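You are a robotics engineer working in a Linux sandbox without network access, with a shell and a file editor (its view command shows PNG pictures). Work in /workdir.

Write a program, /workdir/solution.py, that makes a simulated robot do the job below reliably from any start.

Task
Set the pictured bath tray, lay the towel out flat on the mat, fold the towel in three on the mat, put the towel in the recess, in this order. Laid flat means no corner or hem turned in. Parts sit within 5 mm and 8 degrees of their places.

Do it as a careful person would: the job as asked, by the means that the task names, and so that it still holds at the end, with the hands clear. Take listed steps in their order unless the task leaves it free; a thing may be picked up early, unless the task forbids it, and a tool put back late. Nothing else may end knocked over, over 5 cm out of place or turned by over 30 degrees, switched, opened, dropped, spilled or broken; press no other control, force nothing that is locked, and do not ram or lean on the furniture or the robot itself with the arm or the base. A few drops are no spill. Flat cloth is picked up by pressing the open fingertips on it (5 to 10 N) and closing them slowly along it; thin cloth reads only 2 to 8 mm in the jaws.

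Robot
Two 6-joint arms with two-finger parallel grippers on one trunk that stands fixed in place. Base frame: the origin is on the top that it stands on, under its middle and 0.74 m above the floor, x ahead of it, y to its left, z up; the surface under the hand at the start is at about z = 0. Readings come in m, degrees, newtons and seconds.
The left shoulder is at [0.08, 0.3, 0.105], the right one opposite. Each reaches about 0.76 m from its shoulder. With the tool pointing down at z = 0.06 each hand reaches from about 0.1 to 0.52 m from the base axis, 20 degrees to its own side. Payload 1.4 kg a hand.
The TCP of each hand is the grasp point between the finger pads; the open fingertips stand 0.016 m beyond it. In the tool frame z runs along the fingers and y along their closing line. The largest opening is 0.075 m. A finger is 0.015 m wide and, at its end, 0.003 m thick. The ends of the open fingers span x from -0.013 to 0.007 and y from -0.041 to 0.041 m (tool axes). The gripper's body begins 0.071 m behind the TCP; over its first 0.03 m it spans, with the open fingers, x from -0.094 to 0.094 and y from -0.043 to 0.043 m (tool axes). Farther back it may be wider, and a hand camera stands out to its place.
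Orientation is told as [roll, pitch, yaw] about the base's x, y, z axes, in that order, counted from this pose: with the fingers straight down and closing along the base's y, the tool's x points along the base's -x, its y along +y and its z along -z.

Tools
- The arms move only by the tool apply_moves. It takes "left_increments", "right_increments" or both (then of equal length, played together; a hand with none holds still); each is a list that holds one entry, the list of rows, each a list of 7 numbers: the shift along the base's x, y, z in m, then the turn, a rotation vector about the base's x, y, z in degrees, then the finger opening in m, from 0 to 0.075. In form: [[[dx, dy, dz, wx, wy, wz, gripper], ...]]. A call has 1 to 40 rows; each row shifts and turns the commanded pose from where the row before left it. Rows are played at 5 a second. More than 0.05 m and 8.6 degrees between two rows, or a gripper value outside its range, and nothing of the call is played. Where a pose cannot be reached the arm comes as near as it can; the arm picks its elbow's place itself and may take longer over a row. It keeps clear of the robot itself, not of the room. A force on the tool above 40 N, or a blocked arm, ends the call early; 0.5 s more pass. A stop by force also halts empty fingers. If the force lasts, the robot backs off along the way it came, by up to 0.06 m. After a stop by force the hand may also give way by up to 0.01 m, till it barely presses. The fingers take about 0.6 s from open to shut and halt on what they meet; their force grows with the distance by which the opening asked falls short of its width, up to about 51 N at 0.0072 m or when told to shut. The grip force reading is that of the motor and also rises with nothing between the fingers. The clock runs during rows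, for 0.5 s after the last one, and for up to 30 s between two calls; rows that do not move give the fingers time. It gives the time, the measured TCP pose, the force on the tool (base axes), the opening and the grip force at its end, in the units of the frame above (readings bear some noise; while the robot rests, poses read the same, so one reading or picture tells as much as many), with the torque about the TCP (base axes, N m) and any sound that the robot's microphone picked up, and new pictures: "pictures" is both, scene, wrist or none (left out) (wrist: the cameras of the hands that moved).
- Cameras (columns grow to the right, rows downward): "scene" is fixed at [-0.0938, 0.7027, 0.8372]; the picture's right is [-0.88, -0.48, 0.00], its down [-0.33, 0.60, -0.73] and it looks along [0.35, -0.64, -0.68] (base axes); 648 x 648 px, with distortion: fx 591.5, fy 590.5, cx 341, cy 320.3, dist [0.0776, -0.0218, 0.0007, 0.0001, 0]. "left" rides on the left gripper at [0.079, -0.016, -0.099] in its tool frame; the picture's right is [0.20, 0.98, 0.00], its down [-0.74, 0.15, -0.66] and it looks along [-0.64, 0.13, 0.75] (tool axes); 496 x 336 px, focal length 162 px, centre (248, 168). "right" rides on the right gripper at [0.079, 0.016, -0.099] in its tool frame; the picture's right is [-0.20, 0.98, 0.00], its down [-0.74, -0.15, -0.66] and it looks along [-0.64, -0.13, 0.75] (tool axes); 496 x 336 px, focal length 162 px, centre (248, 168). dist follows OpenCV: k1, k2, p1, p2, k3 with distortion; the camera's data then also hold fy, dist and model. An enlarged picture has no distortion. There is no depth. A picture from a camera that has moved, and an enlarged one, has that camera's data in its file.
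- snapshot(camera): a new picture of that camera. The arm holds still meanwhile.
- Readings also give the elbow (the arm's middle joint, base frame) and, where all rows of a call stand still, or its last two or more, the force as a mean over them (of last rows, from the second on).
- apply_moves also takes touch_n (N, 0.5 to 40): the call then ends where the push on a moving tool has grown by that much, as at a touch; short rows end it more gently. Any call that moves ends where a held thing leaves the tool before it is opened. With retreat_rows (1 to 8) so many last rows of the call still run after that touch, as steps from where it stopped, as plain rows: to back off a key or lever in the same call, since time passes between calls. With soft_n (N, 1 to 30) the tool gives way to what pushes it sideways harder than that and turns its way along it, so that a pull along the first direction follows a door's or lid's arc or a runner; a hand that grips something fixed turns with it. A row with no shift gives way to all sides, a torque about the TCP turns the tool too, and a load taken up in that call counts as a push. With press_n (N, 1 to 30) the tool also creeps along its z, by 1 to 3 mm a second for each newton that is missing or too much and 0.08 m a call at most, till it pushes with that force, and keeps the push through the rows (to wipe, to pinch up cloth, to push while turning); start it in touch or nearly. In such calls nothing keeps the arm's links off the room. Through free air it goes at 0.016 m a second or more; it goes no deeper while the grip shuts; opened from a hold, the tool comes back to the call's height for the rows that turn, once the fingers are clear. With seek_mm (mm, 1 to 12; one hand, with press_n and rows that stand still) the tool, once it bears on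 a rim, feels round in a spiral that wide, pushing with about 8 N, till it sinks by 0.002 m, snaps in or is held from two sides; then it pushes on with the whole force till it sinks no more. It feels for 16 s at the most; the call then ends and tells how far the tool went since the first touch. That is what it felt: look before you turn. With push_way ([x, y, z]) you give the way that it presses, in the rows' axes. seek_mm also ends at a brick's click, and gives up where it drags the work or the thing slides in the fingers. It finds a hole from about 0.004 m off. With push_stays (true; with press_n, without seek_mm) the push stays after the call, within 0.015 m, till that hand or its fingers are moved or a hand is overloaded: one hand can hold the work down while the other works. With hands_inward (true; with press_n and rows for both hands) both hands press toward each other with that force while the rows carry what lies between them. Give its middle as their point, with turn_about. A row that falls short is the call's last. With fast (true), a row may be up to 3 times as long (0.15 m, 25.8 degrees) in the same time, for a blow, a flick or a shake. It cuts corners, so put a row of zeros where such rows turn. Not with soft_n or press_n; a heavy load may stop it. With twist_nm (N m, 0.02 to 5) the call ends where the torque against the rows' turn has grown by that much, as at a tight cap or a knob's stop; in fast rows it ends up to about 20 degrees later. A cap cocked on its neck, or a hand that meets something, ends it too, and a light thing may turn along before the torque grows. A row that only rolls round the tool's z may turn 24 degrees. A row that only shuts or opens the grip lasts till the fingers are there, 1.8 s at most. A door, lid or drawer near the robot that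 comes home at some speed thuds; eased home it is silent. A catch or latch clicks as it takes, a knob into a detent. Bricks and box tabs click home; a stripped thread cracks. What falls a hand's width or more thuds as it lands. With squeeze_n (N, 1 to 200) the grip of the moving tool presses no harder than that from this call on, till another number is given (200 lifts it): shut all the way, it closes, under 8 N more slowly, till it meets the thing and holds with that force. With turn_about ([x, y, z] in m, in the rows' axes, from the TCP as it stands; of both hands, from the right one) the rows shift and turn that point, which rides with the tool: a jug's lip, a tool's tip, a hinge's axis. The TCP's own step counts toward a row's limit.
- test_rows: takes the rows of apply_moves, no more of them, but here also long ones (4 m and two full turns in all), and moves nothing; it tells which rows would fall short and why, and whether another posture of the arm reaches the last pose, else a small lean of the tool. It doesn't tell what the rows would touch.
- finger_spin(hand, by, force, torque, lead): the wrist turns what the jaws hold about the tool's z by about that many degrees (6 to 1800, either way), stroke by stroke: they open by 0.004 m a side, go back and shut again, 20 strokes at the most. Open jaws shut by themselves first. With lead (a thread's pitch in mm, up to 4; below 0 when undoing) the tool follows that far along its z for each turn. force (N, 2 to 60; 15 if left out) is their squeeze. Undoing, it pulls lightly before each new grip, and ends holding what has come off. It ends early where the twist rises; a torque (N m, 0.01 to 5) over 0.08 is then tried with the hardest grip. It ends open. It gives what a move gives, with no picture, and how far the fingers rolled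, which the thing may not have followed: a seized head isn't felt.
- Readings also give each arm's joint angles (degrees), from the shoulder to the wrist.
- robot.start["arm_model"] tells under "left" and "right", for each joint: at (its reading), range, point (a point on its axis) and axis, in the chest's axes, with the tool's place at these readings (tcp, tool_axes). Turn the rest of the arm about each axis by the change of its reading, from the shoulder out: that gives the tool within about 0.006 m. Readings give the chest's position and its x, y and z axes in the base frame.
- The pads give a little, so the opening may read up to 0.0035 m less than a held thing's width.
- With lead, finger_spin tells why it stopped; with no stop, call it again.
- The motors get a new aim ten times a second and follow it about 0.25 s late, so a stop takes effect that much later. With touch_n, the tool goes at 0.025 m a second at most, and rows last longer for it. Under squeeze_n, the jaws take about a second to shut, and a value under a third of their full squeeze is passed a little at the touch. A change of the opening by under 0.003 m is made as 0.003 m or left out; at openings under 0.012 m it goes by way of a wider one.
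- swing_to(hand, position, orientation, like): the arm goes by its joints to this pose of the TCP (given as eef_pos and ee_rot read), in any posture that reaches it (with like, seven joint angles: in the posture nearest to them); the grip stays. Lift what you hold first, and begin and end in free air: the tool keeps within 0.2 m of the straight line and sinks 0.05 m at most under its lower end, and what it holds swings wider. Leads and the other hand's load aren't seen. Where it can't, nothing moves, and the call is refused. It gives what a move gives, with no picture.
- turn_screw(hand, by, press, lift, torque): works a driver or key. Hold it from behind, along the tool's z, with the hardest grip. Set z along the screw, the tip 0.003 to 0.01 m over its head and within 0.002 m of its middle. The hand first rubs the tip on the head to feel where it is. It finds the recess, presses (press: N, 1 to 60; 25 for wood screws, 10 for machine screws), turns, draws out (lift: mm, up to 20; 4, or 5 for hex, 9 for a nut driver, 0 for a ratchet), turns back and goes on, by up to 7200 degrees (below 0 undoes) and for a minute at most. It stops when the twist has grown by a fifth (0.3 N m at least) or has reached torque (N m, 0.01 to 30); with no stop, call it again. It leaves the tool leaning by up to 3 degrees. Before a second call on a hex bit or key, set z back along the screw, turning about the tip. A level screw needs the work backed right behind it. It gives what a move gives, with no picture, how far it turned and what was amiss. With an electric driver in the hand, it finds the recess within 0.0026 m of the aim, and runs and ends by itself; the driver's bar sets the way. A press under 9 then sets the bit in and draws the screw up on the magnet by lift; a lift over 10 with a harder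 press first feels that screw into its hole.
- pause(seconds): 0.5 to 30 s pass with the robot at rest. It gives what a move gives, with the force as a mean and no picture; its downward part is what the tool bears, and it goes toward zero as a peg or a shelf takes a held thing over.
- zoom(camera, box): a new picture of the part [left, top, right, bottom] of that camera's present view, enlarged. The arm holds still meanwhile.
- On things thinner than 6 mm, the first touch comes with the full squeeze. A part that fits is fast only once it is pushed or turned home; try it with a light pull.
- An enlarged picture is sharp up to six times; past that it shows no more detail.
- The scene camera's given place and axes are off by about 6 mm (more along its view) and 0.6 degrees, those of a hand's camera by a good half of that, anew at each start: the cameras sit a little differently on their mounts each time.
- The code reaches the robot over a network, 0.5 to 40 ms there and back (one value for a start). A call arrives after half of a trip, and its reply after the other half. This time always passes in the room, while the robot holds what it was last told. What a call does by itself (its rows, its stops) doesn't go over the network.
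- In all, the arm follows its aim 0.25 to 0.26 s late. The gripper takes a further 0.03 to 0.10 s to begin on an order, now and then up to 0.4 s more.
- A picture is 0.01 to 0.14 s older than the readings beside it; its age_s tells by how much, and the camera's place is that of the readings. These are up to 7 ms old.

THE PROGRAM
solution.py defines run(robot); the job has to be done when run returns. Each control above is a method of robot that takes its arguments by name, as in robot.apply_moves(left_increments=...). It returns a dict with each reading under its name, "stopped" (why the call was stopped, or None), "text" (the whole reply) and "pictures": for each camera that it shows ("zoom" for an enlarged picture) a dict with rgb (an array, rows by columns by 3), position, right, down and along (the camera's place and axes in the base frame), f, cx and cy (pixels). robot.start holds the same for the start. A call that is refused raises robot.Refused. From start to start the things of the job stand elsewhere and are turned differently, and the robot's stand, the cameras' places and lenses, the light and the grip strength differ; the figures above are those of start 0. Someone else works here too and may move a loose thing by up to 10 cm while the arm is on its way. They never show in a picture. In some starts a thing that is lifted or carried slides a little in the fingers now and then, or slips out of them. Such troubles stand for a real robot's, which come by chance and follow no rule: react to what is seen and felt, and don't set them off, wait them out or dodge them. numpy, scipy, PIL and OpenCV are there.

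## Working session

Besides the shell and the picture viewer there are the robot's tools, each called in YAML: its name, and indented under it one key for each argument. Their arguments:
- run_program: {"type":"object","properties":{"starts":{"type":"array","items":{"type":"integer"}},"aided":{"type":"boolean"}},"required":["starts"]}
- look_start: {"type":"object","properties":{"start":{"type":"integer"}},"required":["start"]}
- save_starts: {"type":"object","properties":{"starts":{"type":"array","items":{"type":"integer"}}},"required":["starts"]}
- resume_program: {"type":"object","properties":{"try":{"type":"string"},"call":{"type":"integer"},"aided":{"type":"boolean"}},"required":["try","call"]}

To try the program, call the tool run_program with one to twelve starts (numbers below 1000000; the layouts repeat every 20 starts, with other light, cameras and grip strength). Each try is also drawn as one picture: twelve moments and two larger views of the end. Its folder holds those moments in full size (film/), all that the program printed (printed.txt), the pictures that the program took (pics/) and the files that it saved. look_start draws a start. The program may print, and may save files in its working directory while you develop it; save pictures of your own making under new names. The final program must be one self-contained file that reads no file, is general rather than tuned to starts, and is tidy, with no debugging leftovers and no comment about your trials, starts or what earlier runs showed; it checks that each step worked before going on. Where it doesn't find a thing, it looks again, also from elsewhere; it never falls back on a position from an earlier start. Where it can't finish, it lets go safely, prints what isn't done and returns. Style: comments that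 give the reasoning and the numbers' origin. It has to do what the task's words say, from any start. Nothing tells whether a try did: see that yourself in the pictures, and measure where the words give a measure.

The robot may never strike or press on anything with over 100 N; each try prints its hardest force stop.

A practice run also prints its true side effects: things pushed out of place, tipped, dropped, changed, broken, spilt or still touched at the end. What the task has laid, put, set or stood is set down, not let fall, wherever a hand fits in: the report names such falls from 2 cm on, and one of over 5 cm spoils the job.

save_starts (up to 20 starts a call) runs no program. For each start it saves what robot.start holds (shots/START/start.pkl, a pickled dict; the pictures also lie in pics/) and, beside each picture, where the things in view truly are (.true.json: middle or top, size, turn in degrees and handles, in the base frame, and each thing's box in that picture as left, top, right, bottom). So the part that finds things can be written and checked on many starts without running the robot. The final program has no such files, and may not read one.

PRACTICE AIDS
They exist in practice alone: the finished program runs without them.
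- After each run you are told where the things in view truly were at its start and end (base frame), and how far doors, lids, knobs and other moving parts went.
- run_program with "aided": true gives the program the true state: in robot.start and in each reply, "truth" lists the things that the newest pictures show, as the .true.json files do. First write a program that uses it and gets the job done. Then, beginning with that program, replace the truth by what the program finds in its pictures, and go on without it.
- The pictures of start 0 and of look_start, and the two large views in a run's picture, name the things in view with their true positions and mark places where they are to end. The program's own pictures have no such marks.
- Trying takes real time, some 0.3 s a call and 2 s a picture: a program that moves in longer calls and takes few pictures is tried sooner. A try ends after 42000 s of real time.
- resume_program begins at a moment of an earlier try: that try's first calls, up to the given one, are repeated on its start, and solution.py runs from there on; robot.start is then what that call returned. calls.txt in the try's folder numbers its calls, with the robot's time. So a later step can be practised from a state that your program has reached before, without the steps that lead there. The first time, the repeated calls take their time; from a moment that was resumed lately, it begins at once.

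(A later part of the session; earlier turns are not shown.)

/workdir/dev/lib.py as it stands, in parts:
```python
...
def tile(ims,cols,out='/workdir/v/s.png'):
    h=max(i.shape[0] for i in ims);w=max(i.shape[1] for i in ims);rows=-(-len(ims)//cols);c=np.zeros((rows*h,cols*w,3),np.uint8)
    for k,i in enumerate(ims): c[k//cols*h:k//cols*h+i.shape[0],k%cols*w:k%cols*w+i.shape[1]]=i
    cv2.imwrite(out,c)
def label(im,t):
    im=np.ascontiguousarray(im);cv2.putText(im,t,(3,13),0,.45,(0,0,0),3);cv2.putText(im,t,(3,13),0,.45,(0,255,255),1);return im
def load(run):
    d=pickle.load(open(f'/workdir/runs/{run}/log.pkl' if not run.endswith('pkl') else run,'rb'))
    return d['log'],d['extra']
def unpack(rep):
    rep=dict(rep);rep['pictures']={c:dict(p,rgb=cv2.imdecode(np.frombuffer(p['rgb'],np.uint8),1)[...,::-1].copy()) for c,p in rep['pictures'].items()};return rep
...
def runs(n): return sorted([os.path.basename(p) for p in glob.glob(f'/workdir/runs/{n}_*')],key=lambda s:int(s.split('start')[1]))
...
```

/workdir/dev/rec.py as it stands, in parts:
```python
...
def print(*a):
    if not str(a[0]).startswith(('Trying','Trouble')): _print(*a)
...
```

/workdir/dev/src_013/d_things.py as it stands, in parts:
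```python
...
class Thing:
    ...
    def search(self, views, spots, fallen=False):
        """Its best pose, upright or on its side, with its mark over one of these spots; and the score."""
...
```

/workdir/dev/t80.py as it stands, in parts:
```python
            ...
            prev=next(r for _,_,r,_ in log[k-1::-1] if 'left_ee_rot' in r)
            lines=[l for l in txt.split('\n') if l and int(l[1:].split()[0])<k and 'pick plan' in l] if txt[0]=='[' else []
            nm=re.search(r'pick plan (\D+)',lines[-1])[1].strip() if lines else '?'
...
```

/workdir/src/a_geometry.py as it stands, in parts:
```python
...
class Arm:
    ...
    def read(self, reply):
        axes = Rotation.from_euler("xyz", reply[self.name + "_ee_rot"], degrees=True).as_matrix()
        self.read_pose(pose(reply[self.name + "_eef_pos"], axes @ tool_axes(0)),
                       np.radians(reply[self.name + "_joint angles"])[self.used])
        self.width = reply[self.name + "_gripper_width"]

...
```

```bash
cd /workdir/dev; sed -i "s/if l and int(l\[1:\].split()\[0\])<k/if l[:1]=='[' and l[1].isdigit() and int(l[1:].split()[0])<k/" t80.py; python3 t80.py 2>&1 | cut -c1-260
```

```text
008_start1 79 ? row 4 / 5 since grip 0.0s from [0.307 0.32  0.018] at [0.309 0.317 0.019] v 0.00 w 0.0337 -> []
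008_start11 50 ? row 4 / 5 since grip 0.0s from [ 0.306 -0.027  0.017] at [ 0.307 -0.026  0.018] v 0.00 w 0.0343 -> []
008_start6 134 ? row 4 / 5 since grip 0.0s from [0.145 0.081 0.022] at [0.144 0.076 0.023] v 0.00 w 0.0339 -> []
008_start7 54 ? row 3 / 3 since grip 0.0s from [0.467 0.129 0.02 ] at [0.47  0.127 0.049] v 0.04 w 0.0 -> []
011_start3 162 ? row 3 / 5 since grip 29.1s from [0.372 0.243 0.027] at [0.371 0.242 0.028] v 0.00 w 0.0342 -> []
012_start5 no log
012_start6 no log
012_start8 no log
012_start9 no log
013_start14 235 soap row 3 / 5 since grip 69.7s from [0.378 0.395 0.021] at [0.378 0.395 0.022] v 0.00 w 0.0336 -> [([0.221, -0.307, 0.039], 0), ([0.221, -0.307, 0.039], 0)]
013_start14 403 soap row 4 / 5 since grip 40.4s from [ 0.484 -0.145  0.028] at [ 0.486 -0.146  0.03 ] v 0.00 w 0.0339 -> [([0.221, -0.307, 0.039], 0), ([0.221, -0.307, 0.039], 0)]
013_start16 764 soap row 4 / 4 since grip 1.9s from [0.325 0.    0.023] at [0.325 0.001 0.051] v 0.03 w 0.0022 -> [([0.189, -0.219, 0.041], 3), ([0.189, -0.219, 0.041], 3)]
013_start17 153 dish row 4 / 4 since grip 1.6s from [ 0.226 -0.421  0.027] at [ 0.227 -0.42   0.071] v 0.02 w 0.0499 -> [([0.226, -0.414, 0.009], 0), ([0.226, -0.414, 0.009], 0)]
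021_start21 219 soap row 8 / 19 since grip 3.7s from [ 0.318 -0.48   0.061] at [ 0.299 -0.399  0.146] v 0.17 w 0.0543 -> [([0.34, -0.469, 0.018], 90), ([0.34, -0.469, 0.018], 90)]
021_start30 380 soap row 4 / 5 since grip 41.9s from [ 0.498 -0.019  0.024] at [ 0.501 -0.017  0.026] v 0.00 w 0.0336 -> [([0.223, -0.307, 0.039], 0), ([0.223, -0.307, 0.039], 0)]
021_start31 200 dish row 12 / 40 since grip 6.3s from [ 0.212 -0.42   0.068] at [ 0.212 -0.376  0.178] v 0.03 w 0.0498 -> [([0.242, -0.428, 0.009], 0), ([0.242, -0.428, 0.009], 0)]
021_start36 87 bath oil row 7 / 15 since grip 5.4s from [ 0.438 -0.4    0.087] at [ 0.39  -0.334  0.138] v 0.08 w 0.029 -> [([0.735, -0.602, 0.014], 90), ([0.735, -0.602, 0.014], 90)]
021_start37 286 dish row 3 / 29 since grip 3.7s from [ 0.225 -0.418  0.064] at [ 0.226 -0.417  0.117] v 0.10 w 0.0499 -> [([0.227, -0.413, 0.009], 0), ([0.227, -0.413, 0.009], 0)]
```

```bash
cd /workdir/dev; cat > t81.py <<'E'
from lib import *
log,_=load('021_start36')
ims=[]
for k in [142,148,151,157,166,172,184,196,204,223,229,232,321]:
    name,kw,rep,_=log[k];r=unpack(rep);p=list(r['pictures'].values())[0]
    ims.append(label(cv2.resize(p['rgb'][...,::-1],(372,252)),str(k)+name))
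log,_=load('021_start21')
for k in [211,230,262]:
    name,kw,rep,_=log[k];r=unpack(rep);p=list(r['pictures'].values())[0]
    ims.append(label(cv2.resize(p['rgb'][...,::-1],(372,252)),'soap'+str(k)+name))
tile(ims,4)
E
python3 t81.py; tail -45 ../runs/021_start36/notes.txt | grep -v "held\|stock" | cut -c1-170 | head -30
```

```text
[1049 1110s] probe [0.  0.2 8.2] 8.8 0.002999999999999995 drift [0. 0. 0.] [0.7, 0.5, 9.0]
[1060 1117s] probe [ 0.8 -0.9  8.9] 8.0 0.002999999999999995 drift [-0.8  0.4  0. ] [-0.4, 0.5, 6.8]
[1069 1122s] probe [ 0.1 -1.4  8.4] 8.5 0.002999999999999995 drift [ 0.  -0.1  0. ] [0.6, 0.9, 9.9]
[1079 1128s] probe [ 0.9 -0.9  8. ] 8.8 0.002999999999999995 drift [-1.7 -0.7  0. ] [0.9, -0.4, 9.2]
[1088 1133s] probe [-0.7  3.3  7. ] 8.0 0.002999999999999995 drift [-0.5 -1.2  0. ] [1.3, 1.4, 4.5]
[1098 1138s] probe [ 0.6 -3.1  7. ] 6.5 0.002999999999999995 drift [-2.5  0.5  0. ] [-1.5, -0.8, 6.4]
[1099 1140s] down 5.9 [-1.5, -0.4, 14.3]
[1103 1143s] CHECK lid 0 True 1.86 [ 1.5 -3.9  0.5] err(6,-3,-9) tilt 5/180 [0.293, -0.307, 0.097]
[1109 1155s] TROUBLE the bath oil is out of reach
[1117 1169s] TROUBLE the bath oil is out of reach
[1125 1183s] TROUBLE the bath oil is out of reach
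[1133 1198s] TROUBLE the bath oil is out of reach
[1141 1213s] TROUBLE the bath oil is out of reach
[1149 1227s] TROUBLE the bath oil is out of reach
[1157 1240s] FAILED the bath oil could not be put in its place
[1159 1242s] TRAY DONE ['mouthwash', 'lotion', 'tub', 'dish', 'soap', 'lid']
[1169 1269s] TOWEL True 1 True 0.366 size [0.211 0.243] fill 0.622 blunt 0.0227 short 0.156 at [0.34  0.429] -9 | open 0.37 top 0.063 (443,493,4) (431,352,3) (272,320,3) 
[1169 1269s] pinch {'left': (array([0.41 , 0.377]), 69, 0, 0.0, 0.034)}
[1178 1282s] pressed l: tip[409. 377.   6.] F[3.2, 0.8, 7.3] w0.0343
[1179 1289s] shut l: tip[409. 377.   5.] F[1.9, 0.8, 8.3] w0.0055
[1180 1291s] unloaded l: tip[408. 377.  18.] F[-0.5, -0.4, -1.9] w0.0034
```

View /workdir/v/s.png

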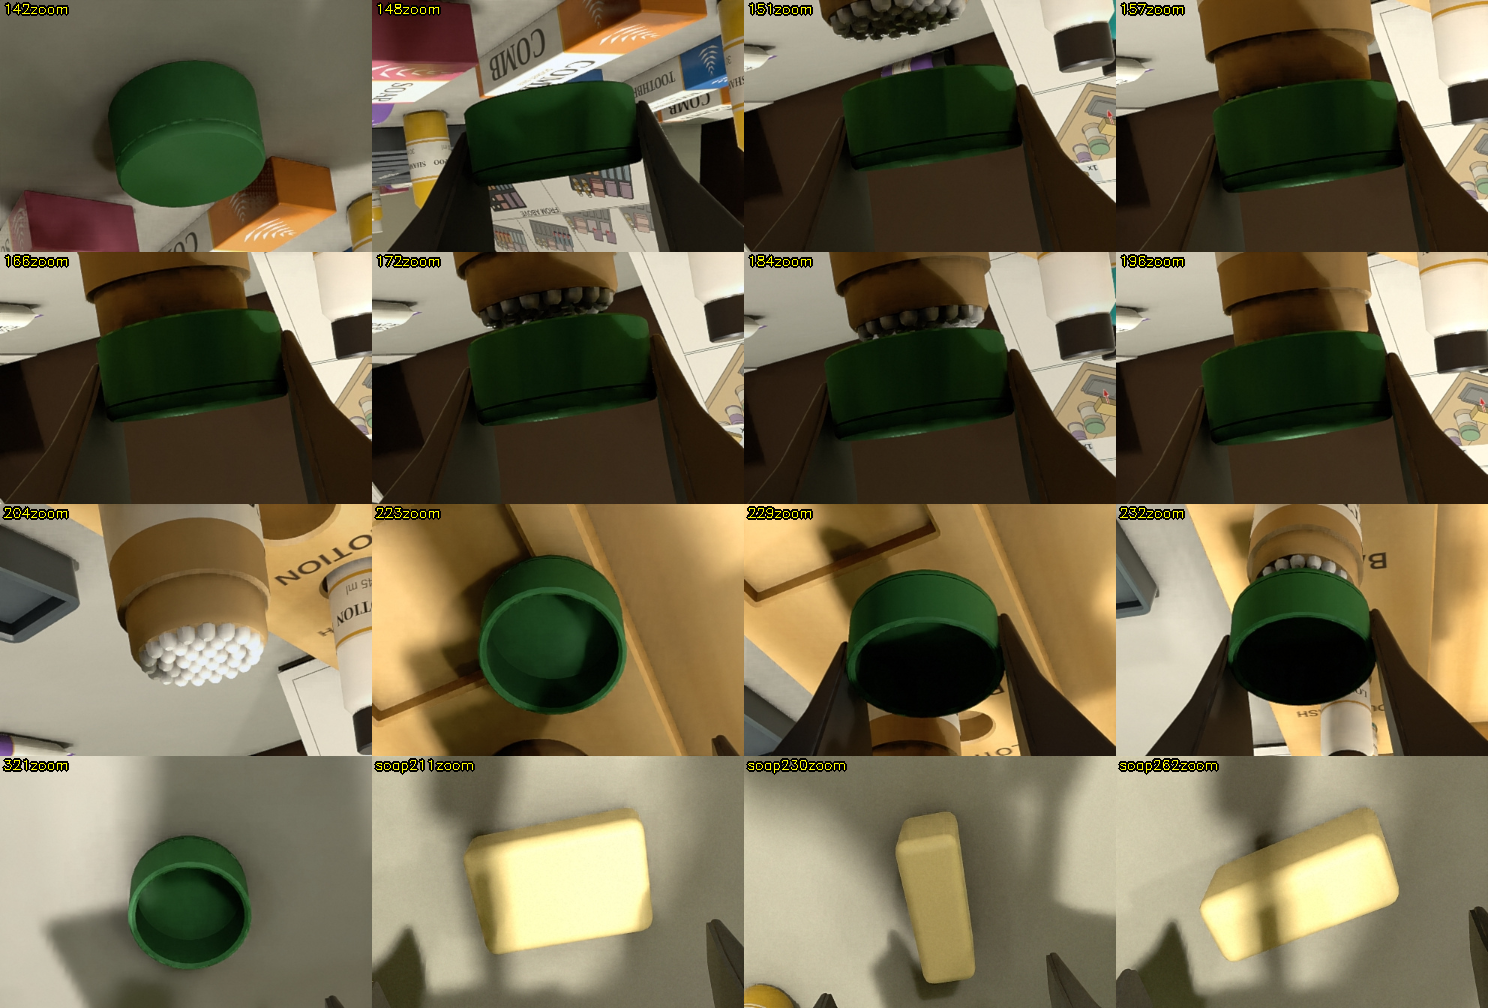

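```bash
cd /workdir/dev; grep -h "pick plan" ../runs/013*/notes.txt ../runs/021*/notes.txt | sed -E 's/.*pick plan ([a-z ]+) [0-9.]+ tilt (-?[0-9]+).* ([a-z]+)$/\1 \2/' | sort | uniq -c | sort -k2,2 -k3,3n | awk '{printf "%s:%s(%s) ", $2,$NF,$1} END{print ""}'; cat dry.py fakeitems.py
```

```text
bath:49(2) bath:21(6) bath:14(16) dish:-35(1) dish:-28(2) dish:-21(1) dish:-14(2) dish:-13(2) dish:-7(2) dish:0(17) dish:1(6) dish:7(4) dish:14(3) dish:15(3) dish:21(2) dish:28(1) dish:29(2) lid:0(3) lid:7(15) lid:14(13) lid:19(1) lid:21(1) lid:49(2) lotion:14(14) lotion:21(5) lotion:35(3) lotion:49(2) mouthwash:14(15) mouthwash:15(1) mouthwash:21(6) mouthwash:23(1) mouthwash:28(2) mouthwash:35(4) mouthwash:42(1) soap:-7(10) soap:0(23) soap:21(2) tub:0(2) tub:7(10) tub:14(3) tub:21(5) tub:28(3) tub:35(1) 
from fake import *
import lib
# dry run: python3 dry.py layout exp.py
i=int(sys.argv[1]);G=globals();G.update({k:v for k,v in vars(lib).items() if not k.startswith('__')});G=vars(lib)
G['KEYS']=[np.r_[start(k)['left_eef_pos'],start(k)['right_eef_pos'],start(k)['pictures']['scene']['position']] for k in range(20)]
exec(open('/workdir/dev/rec.py').read(),G)
for f in sys.argv[2:]: exec(compile(open(f).read(),f,'exec'),G)
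T=truth0(i);rec=np.array(T['recess']['top'][:2])
G['find_rectangle']=lambda v,l,h,z:np.r_[rec+([0,-.049] if z else [.005,.271]),0]
Survey.locate=lambda s,v,a,q:(v.frame,True)
os.chdir('/tmp');t=time.process_time();G['run'](Fake(i));print('\n'.join(G['NOTES']));print('cpu',time.process_time()-t)
_T=truth0(int(sys.argv[1]));_P={}
def _true(th):
    if th.name not in _P:
        t=_T.get(NAMES[th.name]) or dict(centre=[.3,-.5,th.height/2],yaw=0);_P[th.name]=flat_pose(*t['centre'][:2],t['yaw']*DEG)
    return th.frame if th.frame is not None else _P[th.name]
_search=Thing.search;_c=[0]
def search(s,views,spots,fallen=False):
    if _c[0]<2: _c[0]+=1;_search(s,views,spots,fallen)
    return _true(s),1.5
Thing.search=search
_fit=Thing.fit
Thing.fit=lambda s,frame,views,sigma,axes=None:(_fit(s,frame,views,sigma,axes) and frame,.9)
Thing.confirm=lambda s,frame,views:(frame,1.5)
_match=Thing.match
Thing.match=lambda s,f,v:(_match(s,f,v) and .8,1.)
Thing.climb=lambda s,frames,views,step,axes=None:(frames[0],.8)
Room.note_strangers=lambda s,v,p:None
_reply=Fake_reply=None
_pick=TraySetter.holding
TraySetter.holding=lambda s:s.held is not None
_tr=Drab.trace
Drab.trace=lambda s,frame,views,sigma,axes=None:(_tr(s,frame,views,sigma,axes) and frame,.9)
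```

```bash
cd /workdir; cat src/b_vision.py
```

```text
# ---------------------------------------------------------------- pictures

BALL = np.array([unit(way) for way in itertools.product((-1, 0, 1), repeat=3) if any(way)])


class View:
    """A picture with the pose of its camera and a mask of what the own hand hides."""

    def __init__(self, picture, frame, casts=None):
        """`casts` collects the table's hue as this camera has shown it so far."""
        self.frame = frame
        self.rgb = np.asarray(picture["rgb"])
        self.size = np.array(self.rgb.shape[1::-1])
        self.focal = np.array([picture["f"], picture.get("fy", picture["f"])])
        self.centre = np.array([picture["cx"], picture["cy"]])
        self.dist = picture.get("dist")
        self.smooth = cv2.GaussianBlur(self.rgb.astype(np.float32), (0, 0), 0.7)
        self.white = self.find_white([] if casts is None else casts)
        self.hidden = np.zeros(self.rgb.shape[:2], np.float32)
        self.fitted = False  # whether tray or mat have confirmed the pose
        self.maps = {}

    def find_white(self, casts):
        """The table's colour: its hue is the commonest bright and nearly grey one, and stays
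        with the camera; its brightness follows each picture's exposure."""
        pixels = self.smooth[::3, ::3].reshape(-1, 3)
        pixels = pixels[(pixels.max(axis=1) < 245) & (pixels[:, 1] > 110)]
        hues = tint(pixels, np.ones(3))[:, :2]
        # Strong casts are warm or cool; a green one is more likely the mat. The first picture shows mostly table.
        known, reach = (np.median(casts, axis=0), 0.1) if casts else (np.array([0.04, -0.14]), 0.3)
        likely = 0.08 + np.exp(-((hues - known) @ [0.55, 0.85] / 0.1) ** 2)
        counts, reds, blues = np.histogram2d(*hues.T, round(200 * reach), known[:, None] + [-reach, reach],
                                             weights=likely * pixels[:, 1] ** 3)
        red, blue = np.unravel_index(ndimage.gaussian_filter(counts, 1.2).argmax(), counts.shape)
        if counts.any() and len(casts) < 7:
            casts.append([reds[red] + 0.005, blues[blue] + 0.005])
        red, blue = np.median(casts, axis=0) if casts else known
        table = pixels[np.linalg.norm(hues - [red, blue], axis=1) < 0.04, 1]
        green = np.clip(np.percentile(table, 65), 150, 220) if len(table) > 200 else 178.0
        return (green + 6) * np.exp([red, 0, blue]) - 6

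    def at(self, frame):
        other = copy.copy(self)
        other.frame = frame
        return other

    @property
    def eye(self):
        return self.frame[:3, 3]

    def depth(self, points):
        return (np.asarray(points) - self.eye) @ self.frame[:3, 2]

    def project(self, points):
        local = (np.asarray(points) - self.eye) @ self.frame[:3, :3]
        flat = local[..., :2] / np.maximum(local[..., 2:], 1e-3)
        if self.dist is not None:  # the tangential terms are below a tenth of a pixel
            square = np.minimum(np.sum(flat * flat, axis=-1, keepdims=True), 1.5)
            flat = flat * (1 + square * (self.dist[0] + square * (self.dist[1] + square * self.dist[4])))
        return flat * self.focal + self.centre

    def on_plane(self, pixels, z):
        """Where the pixels' rays meet a level plane (for cameras without distortion)."""
        flat = (np.asarray(pixels, float) - self.centre) / self.focal
        rays = np.concatenate([flat, np.ones_like(flat[..., :1])], axis=-1) @ self.frame[:3, :3].T
        return self.eye + rays * (z - self.eye[2]) / np.minimum(rays[..., 2:], -1e-3)

    def sample(self, pixels, image=None):
        image = self.smooth if image is None else image
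        grid = np.clip(pixels - 0.5, -9, 9999).astype(np.float32).reshape(-1, pixels.shape[-2], 2)
        values = cv2.remap(image, grid, None, cv2.INTER_LINEAR, borderMode=cv2.BORDER_REPLICATE)
        return values.reshape(pixels.shape[:-1] + image.shape[2:])

    def shows(self, pixels):
        inside = ((pixels > 1) & (pixels < self.size - 1)).all(axis=-1)
        return inside & (self.sample(pixels, self.hidden) < 0.1)

    def hide(self, points, rim=0.002):
        """Mask a convex solid, with a rim for the error of its place."""
        if self.depth(points).min() > 0.005:
            hull = cv2.convexHull(np.clip(self.project(points) - 0.5, -9999, 9999).round().astype(np.int32))
            cv2.fillConvexPoly(self.hidden, hull, 1.0)
            thickness = 2 * rim * self.focal[0] / self.depth(points).mean()
            cv2.polylines(self.hidden, [hull], True, 1.0, max(1, round(thickness)))

    def hide_balls(self, balls):
        for *centre, radius in balls:
            if self.depth(centre) > 1.3 * radius:
                self.hide(centre + radius * BALL)

    def tint(self, pixels):
        return tint(self.sample(pixels), self.white)

    def looks(self, likeness):
        """How much each pixel looks like a material."""
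        if likeness not in self.maps:
            self.maps[likeness] = likeness(tint(self.smooth, self.white)).astype(np.float32)
        return self.maps[likeness]

    def creases(self):
        """A map of thin edges, however faint, as vectors at twice the angle of their normals.

        Subtracting a blurred copy takes out broad shading, which runs one way over many pixels."""
        logs = cv2.GaussianBlur(np.log(self.rgb.astype(np.float32) + 12), (0, 0), 1.0)
        down, right = np.gradient(logs, axis=(0, 1))
        ways = np.stack([(right * right - down * down).mean(axis=2), 2 * (right * down).mean(axis=2)], axis=-1)
        ways /= np.linalg.norm(ways, axis=2, keepdims=True) + 0.015 ** 2  # grain makes slopes of about 0.015
        ways = cv2.GaussianBlur(ways, (0, 0), 1.5) - 0.7 * cv2.GaussianBlur(ways, (0, 0), 4)
        return ways * (self.hidden < 0.1)[..., None]

    def without(self, solids):
        """A copy in which these convex solids are masked too."""
        other = copy.copy(self)
        other.hidden = self.hidden.copy()
        for points in solids:
            other.hide(points)
        return other

    def telling(self, pixels):
        """Where the colour says something: not hidden, not burnt out, and not as dark as a motor."""
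        colours = self.sample(pixels)
        return self.shows(pixels) & (colours.max(axis=-1) < 250) & (colours[..., 1] > 0.3 * self.white[1])


def tint(rgb, white):
    """Log red/green, log blue/green and log brightness against the table's colour; then the raw colour.

    The first two hardly change in shadow or with the camera's colour cast."""
    red, green, blue = np.moveaxis(np.log((rgb + 6.0) / (white + 6.0)), -1, 0)
    return np.concatenate([np.stack([red - green, blue - green, green], axis=-1), rgb], axis=-1)


def above(value, limit, softness):
    return np.clip((value - limit) / (2 * softness) + 0.5, 0, 1)


def warmth(t):
    return t[..., 0] - t[..., 1]


def lightness(t):
    return t[..., 2]


def blueness(t):
    """Log blue/green, less the yellowness that shadows have here."""
    return t[..., 1] - 0.1 * np.minimum(t[..., 2], 0)


# How much a tint looks like each material, from 0 to 1. The limits lie between the tints that
# these materials and their usual backgrounds have in light and in shade.

def like_wood(t):
    return above(warmth(t), 0.35, 0.12) * above(t[..., 0], 0.0, 0.05)


def like_mat(t):
    return above(-t[..., 0], 0.17, 0.06) * above(-t[..., 1], -0.16, 0.05)


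def like_towel(t):
    burnt_out = above(t[..., 5], 243, 5) * above(-t[..., 0], 0.13, 0.03)
    return np.maximum(above(t[..., 1], 0.17, 0.06) * above(t[..., 1] - t[..., 0], 0.26, 0.08), burnt_out)


def like_teal(t):
    return above(-t[..., 0], 0.42, 0.12) * above(t[..., 1] - 0.4 * t[..., 0], 0.05, 0.08)


def like_green(t):
    return above(-t[..., 0], 0.3, 0.08) * above(-t[..., 1] + 0.3 * t[..., 0], 0.02, 0.07)


def like_purple(t):
    return above(t[..., 0], 0.12, 0.06) * above(t[..., 1], 0.18, 0.1)


def like_card(t):
    return above(t[..., 0], 0.11, 0.04) * above(-t[..., 1], 0.25, 0.08) * above(-t[..., 2], 0.2, 0.15)


def like_soap(t):
    yellow = above(-blueness(t), 0.11, 0.05) * above(t[..., 2] - t[..., 1], -0.6, 0.2)
    burnt_out = above(t[..., 4], 243, 7)
    return np.maximum(yellow, burnt_out) * above(t[..., 0], -0.2, 0.05) * above(-t[..., 0] - 0.25 * t[..., 1], -0.06, 0.03)


def like_slate(t):
    cool = blueness(t) - t[..., 0]
    grey_blue = above(cool, 0.09, 0.04) * above(-blueness(t), -0.24, 0.04) * above(t[..., 0], -0.3, 0.06)
    return np.maximum(grey_blue, like_black(t))


def like_black(t):
    return above(-t[..., 2], 1.0, 0.3) * above(-abs(t[..., 0]), -0.25, 0.08) * above(-t[..., 1], -0.2, 0.08)


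def like_pale(t):
    return above(-np.hypot(t[..., 0], blueness(t)), -0.14, 0.05) * above(t[..., 2], -0.9, 0.25)


def like_clutter(t):
    """Any colour but those of the grey table and of the blue strip that the robot stands on."""
    strip = np.hypot(t[..., 0] + 0.15, blueness(t) - 0.28)
    return above(np.minimum(np.hypot(t[..., 0], blueness(t)), strip), 0.2, 0.04)


def table_grid(x_range, y_range, step):
    """Points on the table; the first index runs along x, the second along y."""
    x, y = np.meshgrid(np.arange(*x_range, step), np.arange(*y_range, step), indexing="ij")
    return np.stack([x, y, np.zeros_like(x)], axis=-1)


# ---------------------------------------------------------------- fitting models to edges

# A kind of edge is a function of the tints inside and outside it. It gives how well they fit,
# and whether the picture gets brighter (1), darker (-1) or changes in any way (0) going outward.

def wood_ends(inner, outer):
    return (warmth(inner) > 0.2) & (warmth(inner) > warmth(outer) + 0.13), 0


def wood_darkens(inner, outer):
    return warmth(inner) > 0.2, -1


def hollow_ends(inner, outer):
    return (warmth(inner) > 0.15) & (warmth(outer) > 0.15), 1


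def mat_ends(inner, outer):
    return (inner[..., 0] < -0.12) & (outer[..., 0] > inner[..., 0] + 0.06), 0


@functools.cache
def material_ends(likeness):
    def kind(inner, outer):
        inside = likeness(inner)
        return 0.25 + 0.3 * inside + 0.45 * np.maximum(inside - likeness(outer), 0), 0
    return kind


def find_edges(view, pixels, normals, kinds, reach):
    """For each sample, the offset along its normal to the best edge within its reach (or NaN)."""
    span = math.ceil(reach.max()) + 2
    steps = np.arange(-span, span + 0.1, 0.5)
    line = pixels[:, None] + steps[None, :, None] * normals[:, None]
    along = normals[:, None, ::-1] * [1, -1]
    colours = sum(view.sample(line + k * along) for k in (-1, 0, 1)) / 3
    steps = steps[4:-4]
    change, tints = colours[:, 5:-3] - colours[:, 3:-5], tint(colours, view.white)
    slope, fitting = np.linalg.norm(change, axis=2), np.zeros(change.shape[:2])
    for kind in set(kinds):
        rows = kinds == kind
        fitting[rows], sign = kind(tints[rows, :-8], tints[rows, 8:])
        if sign:
            slope[rows] = sign * change[rows].sum(axis=2) / math.sqrt(3)
    fitting *= (slope >= np.roll(slope, 1, axis=1)) & (slope >= np.roll(slope, -1, axis=1))
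    fitting *= view.shows(line[:, 4:-4]) & (abs(steps) < reach[:, None])
    # Grain grows with the root of the brightness; beyond 3 times the grain, nearness counts more.
    strength = slope / np.sqrt(colours[:, 4:-4].mean(axis=2) + 10)
    score = np.minimum(strength, 2.4 + 0.2 * strength) * np.exp(-0.7 * (steps / reach[:, None]) ** 2) * fitting
    rows, best = np.arange(len(pixels)), np.clip(score.argmax(axis=1), 1, len(steps) - 2)
    before, peak, after = slope[rows, best - 1], slope[rows, best], slope[rows, best + 1]
    offsets = steps[best] + 0.25 * (before - after) / np.minimum(before - 2 * peak + after, -1e-6)
    return np.where(score[rows, best] > 0.5, offsets, np.nan)


def slopes_of(function, x):
    value = function(x)
    return value, np.stack([(function(x + 1e-6 * e) - value) / 1e-6 for e in np.eye(len(x))], axis=-1)


def fit_edges(model, prior, start=None, doubt=1.0):
    """Fit unknowns x (mean zero, covariance `prior`) so that a model's edges lie on the pictures'.

    model(x) yields (view, pixels_of, normals, kinds, pixels per metre) for each picture.
    The search narrows round by round from `doubt` times the prior's spread. Returns x, its
    covariance and the number of samples in view and of those that found their edge."""
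    x = np.zeros(len(prior)) if start is None else start.copy()
    pull, covariance, count, found = np.linalg.inv(prior), prior, 0, 0
    for share in (1.0, 0.6, 0.3, 0.1, 0.0):
        parts, count = [], 0
        for view, pixels_of, normals, kinds, scale in model(x):
            pixels, slopes = slopes_of(pixels_of, x)
            keep = view.shows(pixels) if len(pixels) else np.zeros(0, bool)
            if not keep.any():
                continue
            slopes = np.einsum("ni,nij->nj", normals, slopes)[keep]
            # Edges are good to a quarter of a pixel and the models to a quarter of a millimetre.
            noise = np.hypot(0.25, 0.00025 * scale[keep])
            spread = doubt * share * np.sqrt(np.einsum("ni,ij,nj->n", slopes, prior, slopes))
            reach = np.minimum(2.5 * spread + 1 + 3.5 * noise, 30)
            offsets = find_edges(view, pixels[keep], normals[keep], kinds[keep], reach)
            good = np.isfinite(offsets)
            parts.append(np.column_stack([offsets, noise, reach, slopes])[good])
            count += keep.sum()
        data = np.vstack(parts) if parts else np.zeros((0, 3 + len(x)))
        offsets, noise, reach, slopes = data[:, 0], data[:, 1], data[:, 2], data[:, 3:]
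        step = np.zeros(len(x))
        for tolerance in (1.0, 0.5, 0.3, 0.2, 0.15, 0.15):
            misses = offsets - slopes @ step
            # Neighbouring samples err together, so each counts as a ninth of a measurement.
            weights = 1 / (1 + (misses / np.maximum(noise, tolerance * reach)) ** 2) / (3 * noise) ** 2
            covariance = np.linalg.inv(pull + slopes.T @ (weights[:, None] * slopes))
            step = covariance @ (slopes.T @ (weights * offsets) - pull @ x)
        x = x + step
        found = int(np.sum(abs(offsets - slopes @ step) < 2.5 * noise))
    return x, covariance, int(count), found


def outward(view, points, tangents):
    """Outward picture normals of an outline that runs anticlockwise seen from above."""
    along = view.project(points + 1e-4 * tangents) - view.project(points)
    along /= np.linalg.norm(along, axis=1, keepdims=True) + 1e-12
    return along[:, ::-1] * [-1, 1]


# ---------------------------------------------------------------- tray and mat

# The tray in its own frame: x along its length toward the mouthwash hole, y toward the recess.
# Outer sizes are the product's; the hollows were measured in enlarged pictures.
TRAY_HALF = np.array([0.175, 0.125])
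TRAY_TOP = 0.024
ROW_Y = -0.072
HOLE_X = {"mouthwash": 0.1357, "lotion": 0.0743, "bath oil": 0.012, "tub": -0.0582}
POCKET_X, POCKET_HALF = -0.135, np.array([0.027, 0.0382])
RECESS_Y, RECESS_HALF, RECESS_FLOOR = 0.049, np.array([0.1667, 0.0677]), 0.006
WALL_X = 0.41  # the wall behind the tray
# The corners of the instruction card, which leans back behind the tray's far end.
CARD = np.vstack([box_corners((0.18, 0.29), (-0.16, 0.23), (0,)), box_corners((0.287,), (-0.16, 0.23), (0.275,))])
MAT_HALF = 0.185


def rectangle(centre, half, z, step, trim):
    """Points and tangents along a rectangle, anticlockwise, leaving out its rounded corners."""
    corners = np.asarray(centre) + np.asarray(half) * [[-1, -1], [1, -1], [1, 1], [-1, 1]]
    rows = []
    for a, b in zip(corners, np.roll(corners, -1, axis=0)):
        way = unit(b - a)
        rows += [[*(a + s * way), z, *way, 0] for s in np.arange(trim, norm(b - a) - trim, step)]
    return np.array(rows)


def circle(centre, radius, z, count):
    turn = np.linspace(0, 2 * math.pi, count, endpoint=False)
    cos, sin = np.cos(turn), np.sin(turn)
    return np.column_stack([centre[0] + radius * cos, centre[1] + radius * sin, z + 0 * cos, -sin, cos, 0 * cos])


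# The hollows have a 2 mm chamfer; its lower edge is the one that shows.
TRAY_RIM = rectangle((0, 0), TRAY_HALF, TRAY_TOP - 0.0004, 0.006, 0.008)
TRAY_HOLLOWS = np.vstack(
    [rectangle((0, RECESS_Y), RECESS_HALF, TRAY_TOP - 0.002, 0.006, 0.008),
     rectangle((POCKET_X, ROW_Y), POCKET_HALF, TRAY_TOP - 0.002, 0.004, 0.004)]
    + [circle((x, ROW_Y), 0.0216 if name == "tub" else 0.0163, TRAY_TOP - 0.002, 20)
       for name, x in HOLE_X.items()])
MAT_RIM = rectangle((0, 0), (MAT_HALF, MAT_HALF), 0.0, 0.006, 0.016)


def inside_rectangle(points, place, half):
    """Distance inside (positive) a rectangle at place = (x, y, yaw)."""
    local = apply(inverse(flat_pose(*place)), points)
    return np.min(half - abs(local[..., :2]), axis=-1)


def card_clearance(points, tray):
    """Rough distance to the instruction card."""
    x, y, z = np.moveaxis(apply(inverse(tray), points), -1, 0)
    gaps = np.stack([0.93 * (0.18 + 0.39 * z - x), abs(y - 0.035) - 0.195, z - 0.275], axis=-1)
    return solid_distance(gaps)


class Survey:
    """A Kalman filter over both arms' errors and the places of tray and mat.

    Every hand picture that shows some of their edges improves it, and gets its own exact pose."""

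    # What the arm model leaves unexplained in one picture, and how far the tray may creep.
    PICTURE_NOISE = np.r_[[0.0009] * 3, [0.17 * DEG] * 3, 0.0002, 0.0002, 0.03 * DEG, [1e-5] * 3]

    def __init__(self, arms, tray, mat):
        self.arms = arms
        self.places = np.r_[tray, mat]
        # The scene camera's 6 mm and 0.6 degrees make about 2 cm on the table.
        sigma = np.r_[Arm.ERROR_SIGMA, Arm.ERROR_SIGMA, [0.02, 0.02, 3 * DEG] * 2]
        self.covariance = np.diag(sigma ** 2)

    @property
    def tray(self):
        return flat_pose(*self.places[:3])

    @property
    def mat(self):
        return flat_pose(*self.places[3:])

    def locate(self, view, arm, q):
        """The camera's pose as fitted to tray and mat, and whether the fit is sound."""
        frame, seen = self.update(view, arm, q, self.covariance, 0.35)
        if frame is None and seen > 100:  # the tray may have been moved; only a very good fit proves that
            loose = self.covariance.copy()
            loose[-6:-3, -6:-3] += np.diag([0.03, 0.03, 8 * DEG]) ** 2
            frame, _ = self.update(view, arm, q, loose, 0.6)
            note('tray loose', seen, frame is not None, self.places[:3])
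        return view.frame if frame is None else frame, frame is not None

    def update(self, view, arm, q, known, least_share):
        """One step of the filter from the covariance `known`, unless too few of the edges are found.

        Returns the camera's pose or None, and the number of edge samples in view."""
        count = len(Arm.ERROR_SIGMA)
        slopes = np.zeros((12, len(known)))
        first = self.arms.index(arm) * count
        slopes[:6, first:first + count] = arm.camera_slopes(q)
        slopes[6:, -6:] = np.eye(6)
        prior = slopes @ known @ slopes.T + np.diag(self.PICTURE_NOISE ** 2)
        vague = np.sqrt(np.diag(prior)[[0, 1, 2, 6, 7, 9, 10]].max()) > 0.03 or self.spread(view, prior) > 5
        start = self.fit_areas(view, prior) if vague else None
        doubt = min(1.0, 3 / max(self.spread(view, prior), 1e-6)) if vague else 1.0
        x, covariance, seen, found = fit_edges(lambda x: [self.edges(view, x)], prior, start, doubt)
        pull = np.linalg.inv(prior)
        # 45 is far out for a chi-square of 12 degrees of freedom.
        if found < least_share * max(seen, 70) or x @ pull @ x > 45:
            return None, seen
        gain = known @ slopes.T @ pull
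        change = gain @ x
        self.covariance = known - gain @ (prior - covariance) @ gain.T
        for k, each in enumerate(self.arms):
            each.error = each.error + change[k * count:(k + 1) * count]
        # Hand back the pose as measured against the tray's filtered place.
        fitted = flat_pose(*(self.places[:3] + x[6:9]))
        self.places = self.places + change[-6:]
        return self.tray @ inverse(fitted) @ nudged(view.frame, x[:6]), seen

    def spread(self, view, prior):
        """How far off the expected edges may be, in pixels of a whole picture."""
        _, pixels_of, normals, _, _ = self.edges(view, np.zeros(12))
        pixels, slopes = slopes_of(pixels_of, np.zeros(12))
        keep = view.shows(pixels) if len(pixels) else []
        slopes = np.einsum("ni,nij->nj", normals, slopes)[keep]
        if not len(slopes):
            return 0.0
        spreads = np.sqrt(np.einsum("ni,ij,nj->n", slopes, prior, slopes))
        return float(np.percentile(spreads, 80)) * min(1.0, 170 / view.focal[0])

    def edges(self, view, x):
        seen = view.at(nudged(view.frame, x[:6]))
        tray, mat = flat_pose(*(self.places[:3] + x[6:9])), flat_pose(*(self.places[3:] + x[9:]))
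        samples = np.vstack([TRAY_RIM, TRAY_HOLLOWS, MAT_RIM])
        on_mat = (np.arange(len(samples)) >= len(samples) - len(MAT_RIM))[:, None]
        points = np.where(on_mat, apply(mat, samples[:, :3]), apply(tray, samples[:, :3]))
        tangents = np.where(on_mat, samples[:, 3:] @ mat[:3, :3].T, samples[:, 3:] @ tray[:3, :3].T)
        sight = seen.eye - points
        facing = np.sum(np.cross(tangents, UP) * sight, axis=1) > 0
        kinds = np.where(on_mat[:, 0], mat_ends, hollow_ends)
        kinds[:len(TRAY_RIM)] = np.where(facing[:len(TRAY_RIM)], wood_darkens, wood_ends)
        # The tray hides the mat's rim behind it, and the card stands on a part of it.
        grazing = points + sight * (TRAY_TOP + 0.003) / np.maximum(sight[:, 2:], 1e-3)
        covered = inside_rectangle(grazing, self.places[:3] + x[6:9], TRAY_HALF) > -0.002
        covered |= card_clearance(points, tray) < 0.004
        keep = (seen.depth(points) > 0.02) & ~(on_mat[:, 0] & covered)
        local, on_mat = samples[keep, :3], on_mat[keep]

        def pixels_of(x):
            placed = np.where(on_mat, apply(flat_pose(*(self.places[3:] + x[9:])), local),
                              apply(flat_pose(*(self.places[:3] + x[6:9])), local))
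            return view.at(nudged(view.frame, x[:6])).project(placed)

        normals = outward(seen, points[keep], tangents[keep])
        return view, pixels_of, normals, kinds[keep], view.focal[0] / seen.depth(points[keep])

    def fit_areas(self, view, prior):
        """A first fit, from afar: lay the tray on the wooden pixels and the mat on the green ones."""
        pixels = np.stack(np.meshgrid(*[np.arange(3.0, n, 6) for n in view.size]), axis=-1).reshape(-1, 2)
        colours = view.tint(pixels)
        ground = view.on_plane(pixels, 0.0)
        keep = view.telling(pixels) & (like_towel(colours) < 0.5)
        keep &= np.linalg.norm(ground - view.eye, axis=1) < 0.8
        pixels, colours = pixels[keep], colours[keep]
        labels = np.r_[like_wood(colours), like_mat(colours)]
        x, pull = np.zeros(12), np.linalg.inv(prior)

        def depths(x):
            seen = view.at(nudged(view.frame, x[:6]))
            tray = [inside_rectangle(seen.on_plane(pixels, z), self.places[:3] + x[6:9], TRAY_HALF)
                    for z in (0.0, TRAY_TOP)]
            mat = inside_rectangle(seen.on_plane(pixels, 0.0), self.places[3:] + x[9:], MAT_HALF)
            return np.r_[np.maximum(*tray), np.where(tray[1] > 0, np.minimum(mat, -tray[1]), mat)]

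        for blur in (0.015, 0.015, 0.012, 0.01, 0.008, 0.006, 0.005, 0.004, 0.003, 0.003):
            depth, slopes = slopes_of(depths, x)
            share = 0.5 + 0.5 * np.tanh(depth / blur / 2)
            slopes = slopes * (share * (1 - share) / blur)[:, None]
            x = x + np.linalg.solve(pull + slopes.T @ slopes, slopes.T @ (labels - share) - pull @ x)
        return x


def find_rectangle(views, likeness, half, z):
    """(x, y, yaw) of the rectangle of this colour within reach, or None; hidden parts do no harm."""
    step = 0.005
    grid = table_grid((0.0, 0.7), (-0.75, 0.75), step)
    votes, voters = 0.0, 1e-6
    for view in views:
        pixels = view.project(grid + z * UP)
        voting = view.telling(pixels) & (view.depth(grid) > 0.02)
        votes, voters = votes + voting * likeness(view.tint(pixels)), voters + voting
    mask = np.minimum(2 * votes / voters, 1).astype(np.float32)
    reach = step * math.ceil((norm(half) + 0.04) / step)
    patch = table_grid((-reach, reach + step / 2), (-reach, reach + step / 2), step)
    best = (0.4 * 4 * half[0] * half[1] / step ** 2, None)  # at least 40 % of it must show
    for yaw in np.radians(np.arange(-90, 90, 3) if half[0] != half[1] else np.arange(-45, 45, 3)):
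        depth = inside_rectangle(patch, (0, 0, yaw), half)
        kernel = np.where(depth > 0, 1.0, -1.0 * (depth > -0.03)).astype(np.float32)
        score = cv2.filter2D(mask, -1, kernel, borderType=cv2.BORDER_CONSTANT)
        cell = np.unravel_index(score.argmax(), score.shape)
        if score[cell] > best[0]:
            best = (score[cell], np.r_[grid[cell][:2], yaw])
    return best[1]
```

```bash
cd /workdir/dev; cat > t82.py <<'E'
from lib import *
import re,collections
R=collections.defaultdict(list)
for run in runs(sys.argv[1]):
    log,_=load(run);L=open(f'/workdir/runs/{run}/notes.txt').read().split('\n');nm=None;want=False
    for l in L:
        if 'pick plan' in l: nm=re.search(r'pick plan (\D+)',l)[1].strip()
        if '] gripped' in l: want=True
        elif want and '] held' in l:
            want=False;k=int(l[1:].split()[0])+1;z0=float(l.split('at [')[1].split(']')[0].split()[2])
            rows=[]
            while log[k][0]=='apply_moves': rows+=log[k][1]['right_increments'][0];k+=1
            if rows: z=z0+1000*np.cumsum(np.array(rows)[:,2]);R[nm].append((z.mean(),z.max(),len(rows)))
for nm,v in R.items(): v=np.array(v);print(nm,'mean',v[:,0].round().astype(int),'max',v[:,1].round().astype(int),'rows',int(v[:,2].mean()))
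E
python3 t82.py 021; cat fake.py | head -60; cat p1.py
```

```text
mouthwash mean [ 98 134  31  36  29  75  30  30 116 125 131  44 104 108] max [129 202  32  40  31 119  33  31 213 187 197  54 142 139] rows 15
lotion mean [194  50  38 193  63  40  71  31  91  74  67  35] max [323  62  43 330 104  43 116  32 123 113 102  37] rows 15
bath oil mean [ 53  57  65  62  36  39  84  93  91 118  32  57] max [ 82  94  93  90  39  41 114 142 208 189  33  92] rows 17
tub mean [ 84  96  58  97 104  91  36 133  34  35  35 108] max [116 146  80 151 147 142  38 199  37  38  37 166] rows 19
lid mean [102 108 101  97 107 102  97 105 105  90  96 103 102 104 104 103  99  99 100  99 104 102] max [140 154 142 144 149 148 130 149 151 112 103 147 147 146 146 146 138 138 147 138 138 149] rows 16
dish mean [106 117 182 149  76  87  21 178  53  94  84  87  81  92  88] max [138 172 314 296  97 106  36 426  63 132 100 167 101 102 107] rows 36
soap mean [83 90 56 92 43 99 89 60 42 82 53 94] max [118 103  70 116  45 165 103  81  44 106  72 104] rows 29
from lib import *
class Refused(Exception): pass
class Fake:
    """kinematic stand-in: checks row limits and reach"""
    Refused=Refused
    def __init__(s,i):
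        s.start=start(i);s.start['truth']=list(truth0(i).values());s.arms={h:Arm(h,s.start) for h in('left','right')};s.t=0
        s.cmd={h:a.chain(a.q)[0] for h,a in s.arms.items()}
    def reply(s,stop=None):
        r=dict(stopped=stop,text='',time_s=s.t,pictures={},truth=s.start['truth'])
        for h,a in s.arms.items():
            T=a.chain(a.q)[0];r[h+'_eef_pos']=T[:3,3];r[h+'_ee_rot']=Rotation.from_matrix(T[:3,:3]@tool_axes(0).T).as_euler('xyz',degrees=True)
            r[h+'_joint angles']=np.insert(np.degrees(a.q),2,0);r[h+'_gripper_width']=a.width;r[h+'_ft_force']=[0,0,0];r[h+'_grasp_force']=0
        return r
    def apply_moves(s,**kw):
        n=0
        for h,a in s.arms.items():
            for row in kw.get(h+'_increments',[[]])[0]:
                row=np.array(row)
                if norm(row[:3])>.05 or norm(row[3:6])>8.6 or not 0<=row[6]<=.075: raise Refused(f'row {row}')
                s.cmd[h]=nudged(s.cmd[h],np.r_[row[:3],row[3:6]*DEG]);q=a.unchain(s.cmd[h])
                if q is None or (q<a.limits[:,0]).any() or (q>a.limits[:,1]).any(): print('UNREACHABLE',h,q if q is None else np.degrees(q));return s.reply('falls short')
                a.q=np.clip(a.q,q-a.lag,q+a.lag);a.width=max(row[6],.004)
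            n=max(n,len(kw.get(h+'_increments',[[]])[0]))
        assert 1<=n<=40
        s.t+=.5+.2*n;return s.reply()
    def snapshot(s,camera):
        r=s.reply();r['pictures']={camera:s.start['pictures'][camera]};return r
    def zoom(s,camera,box):
        r=s.reply();r['pictures']={'zoom':s.start['pictures'][camera]};return r
    def pause(s,seconds): s.t+=seconds;return s.reply()
import re
def sub(f,a,b,n=1):
    s=open('/workdir/src/'+f).read();assert s.count(a)>=1,(f,a[:60]);assert n==0 or s.count(a)==n,(f,a[:60],s.count(a));open('/workdir/src/'+f,'w').write(s.replace(a,b))
def cut(f,a,z,b):
    """replace from the start of a up to the start of z"""
    s=open('/workdir/src/'+f).read();i=s.index(a);j=s.index(z,i) if z else len(s);open('/workdir/src/'+f,'w').write(s[:i]+b+s[j:])
```

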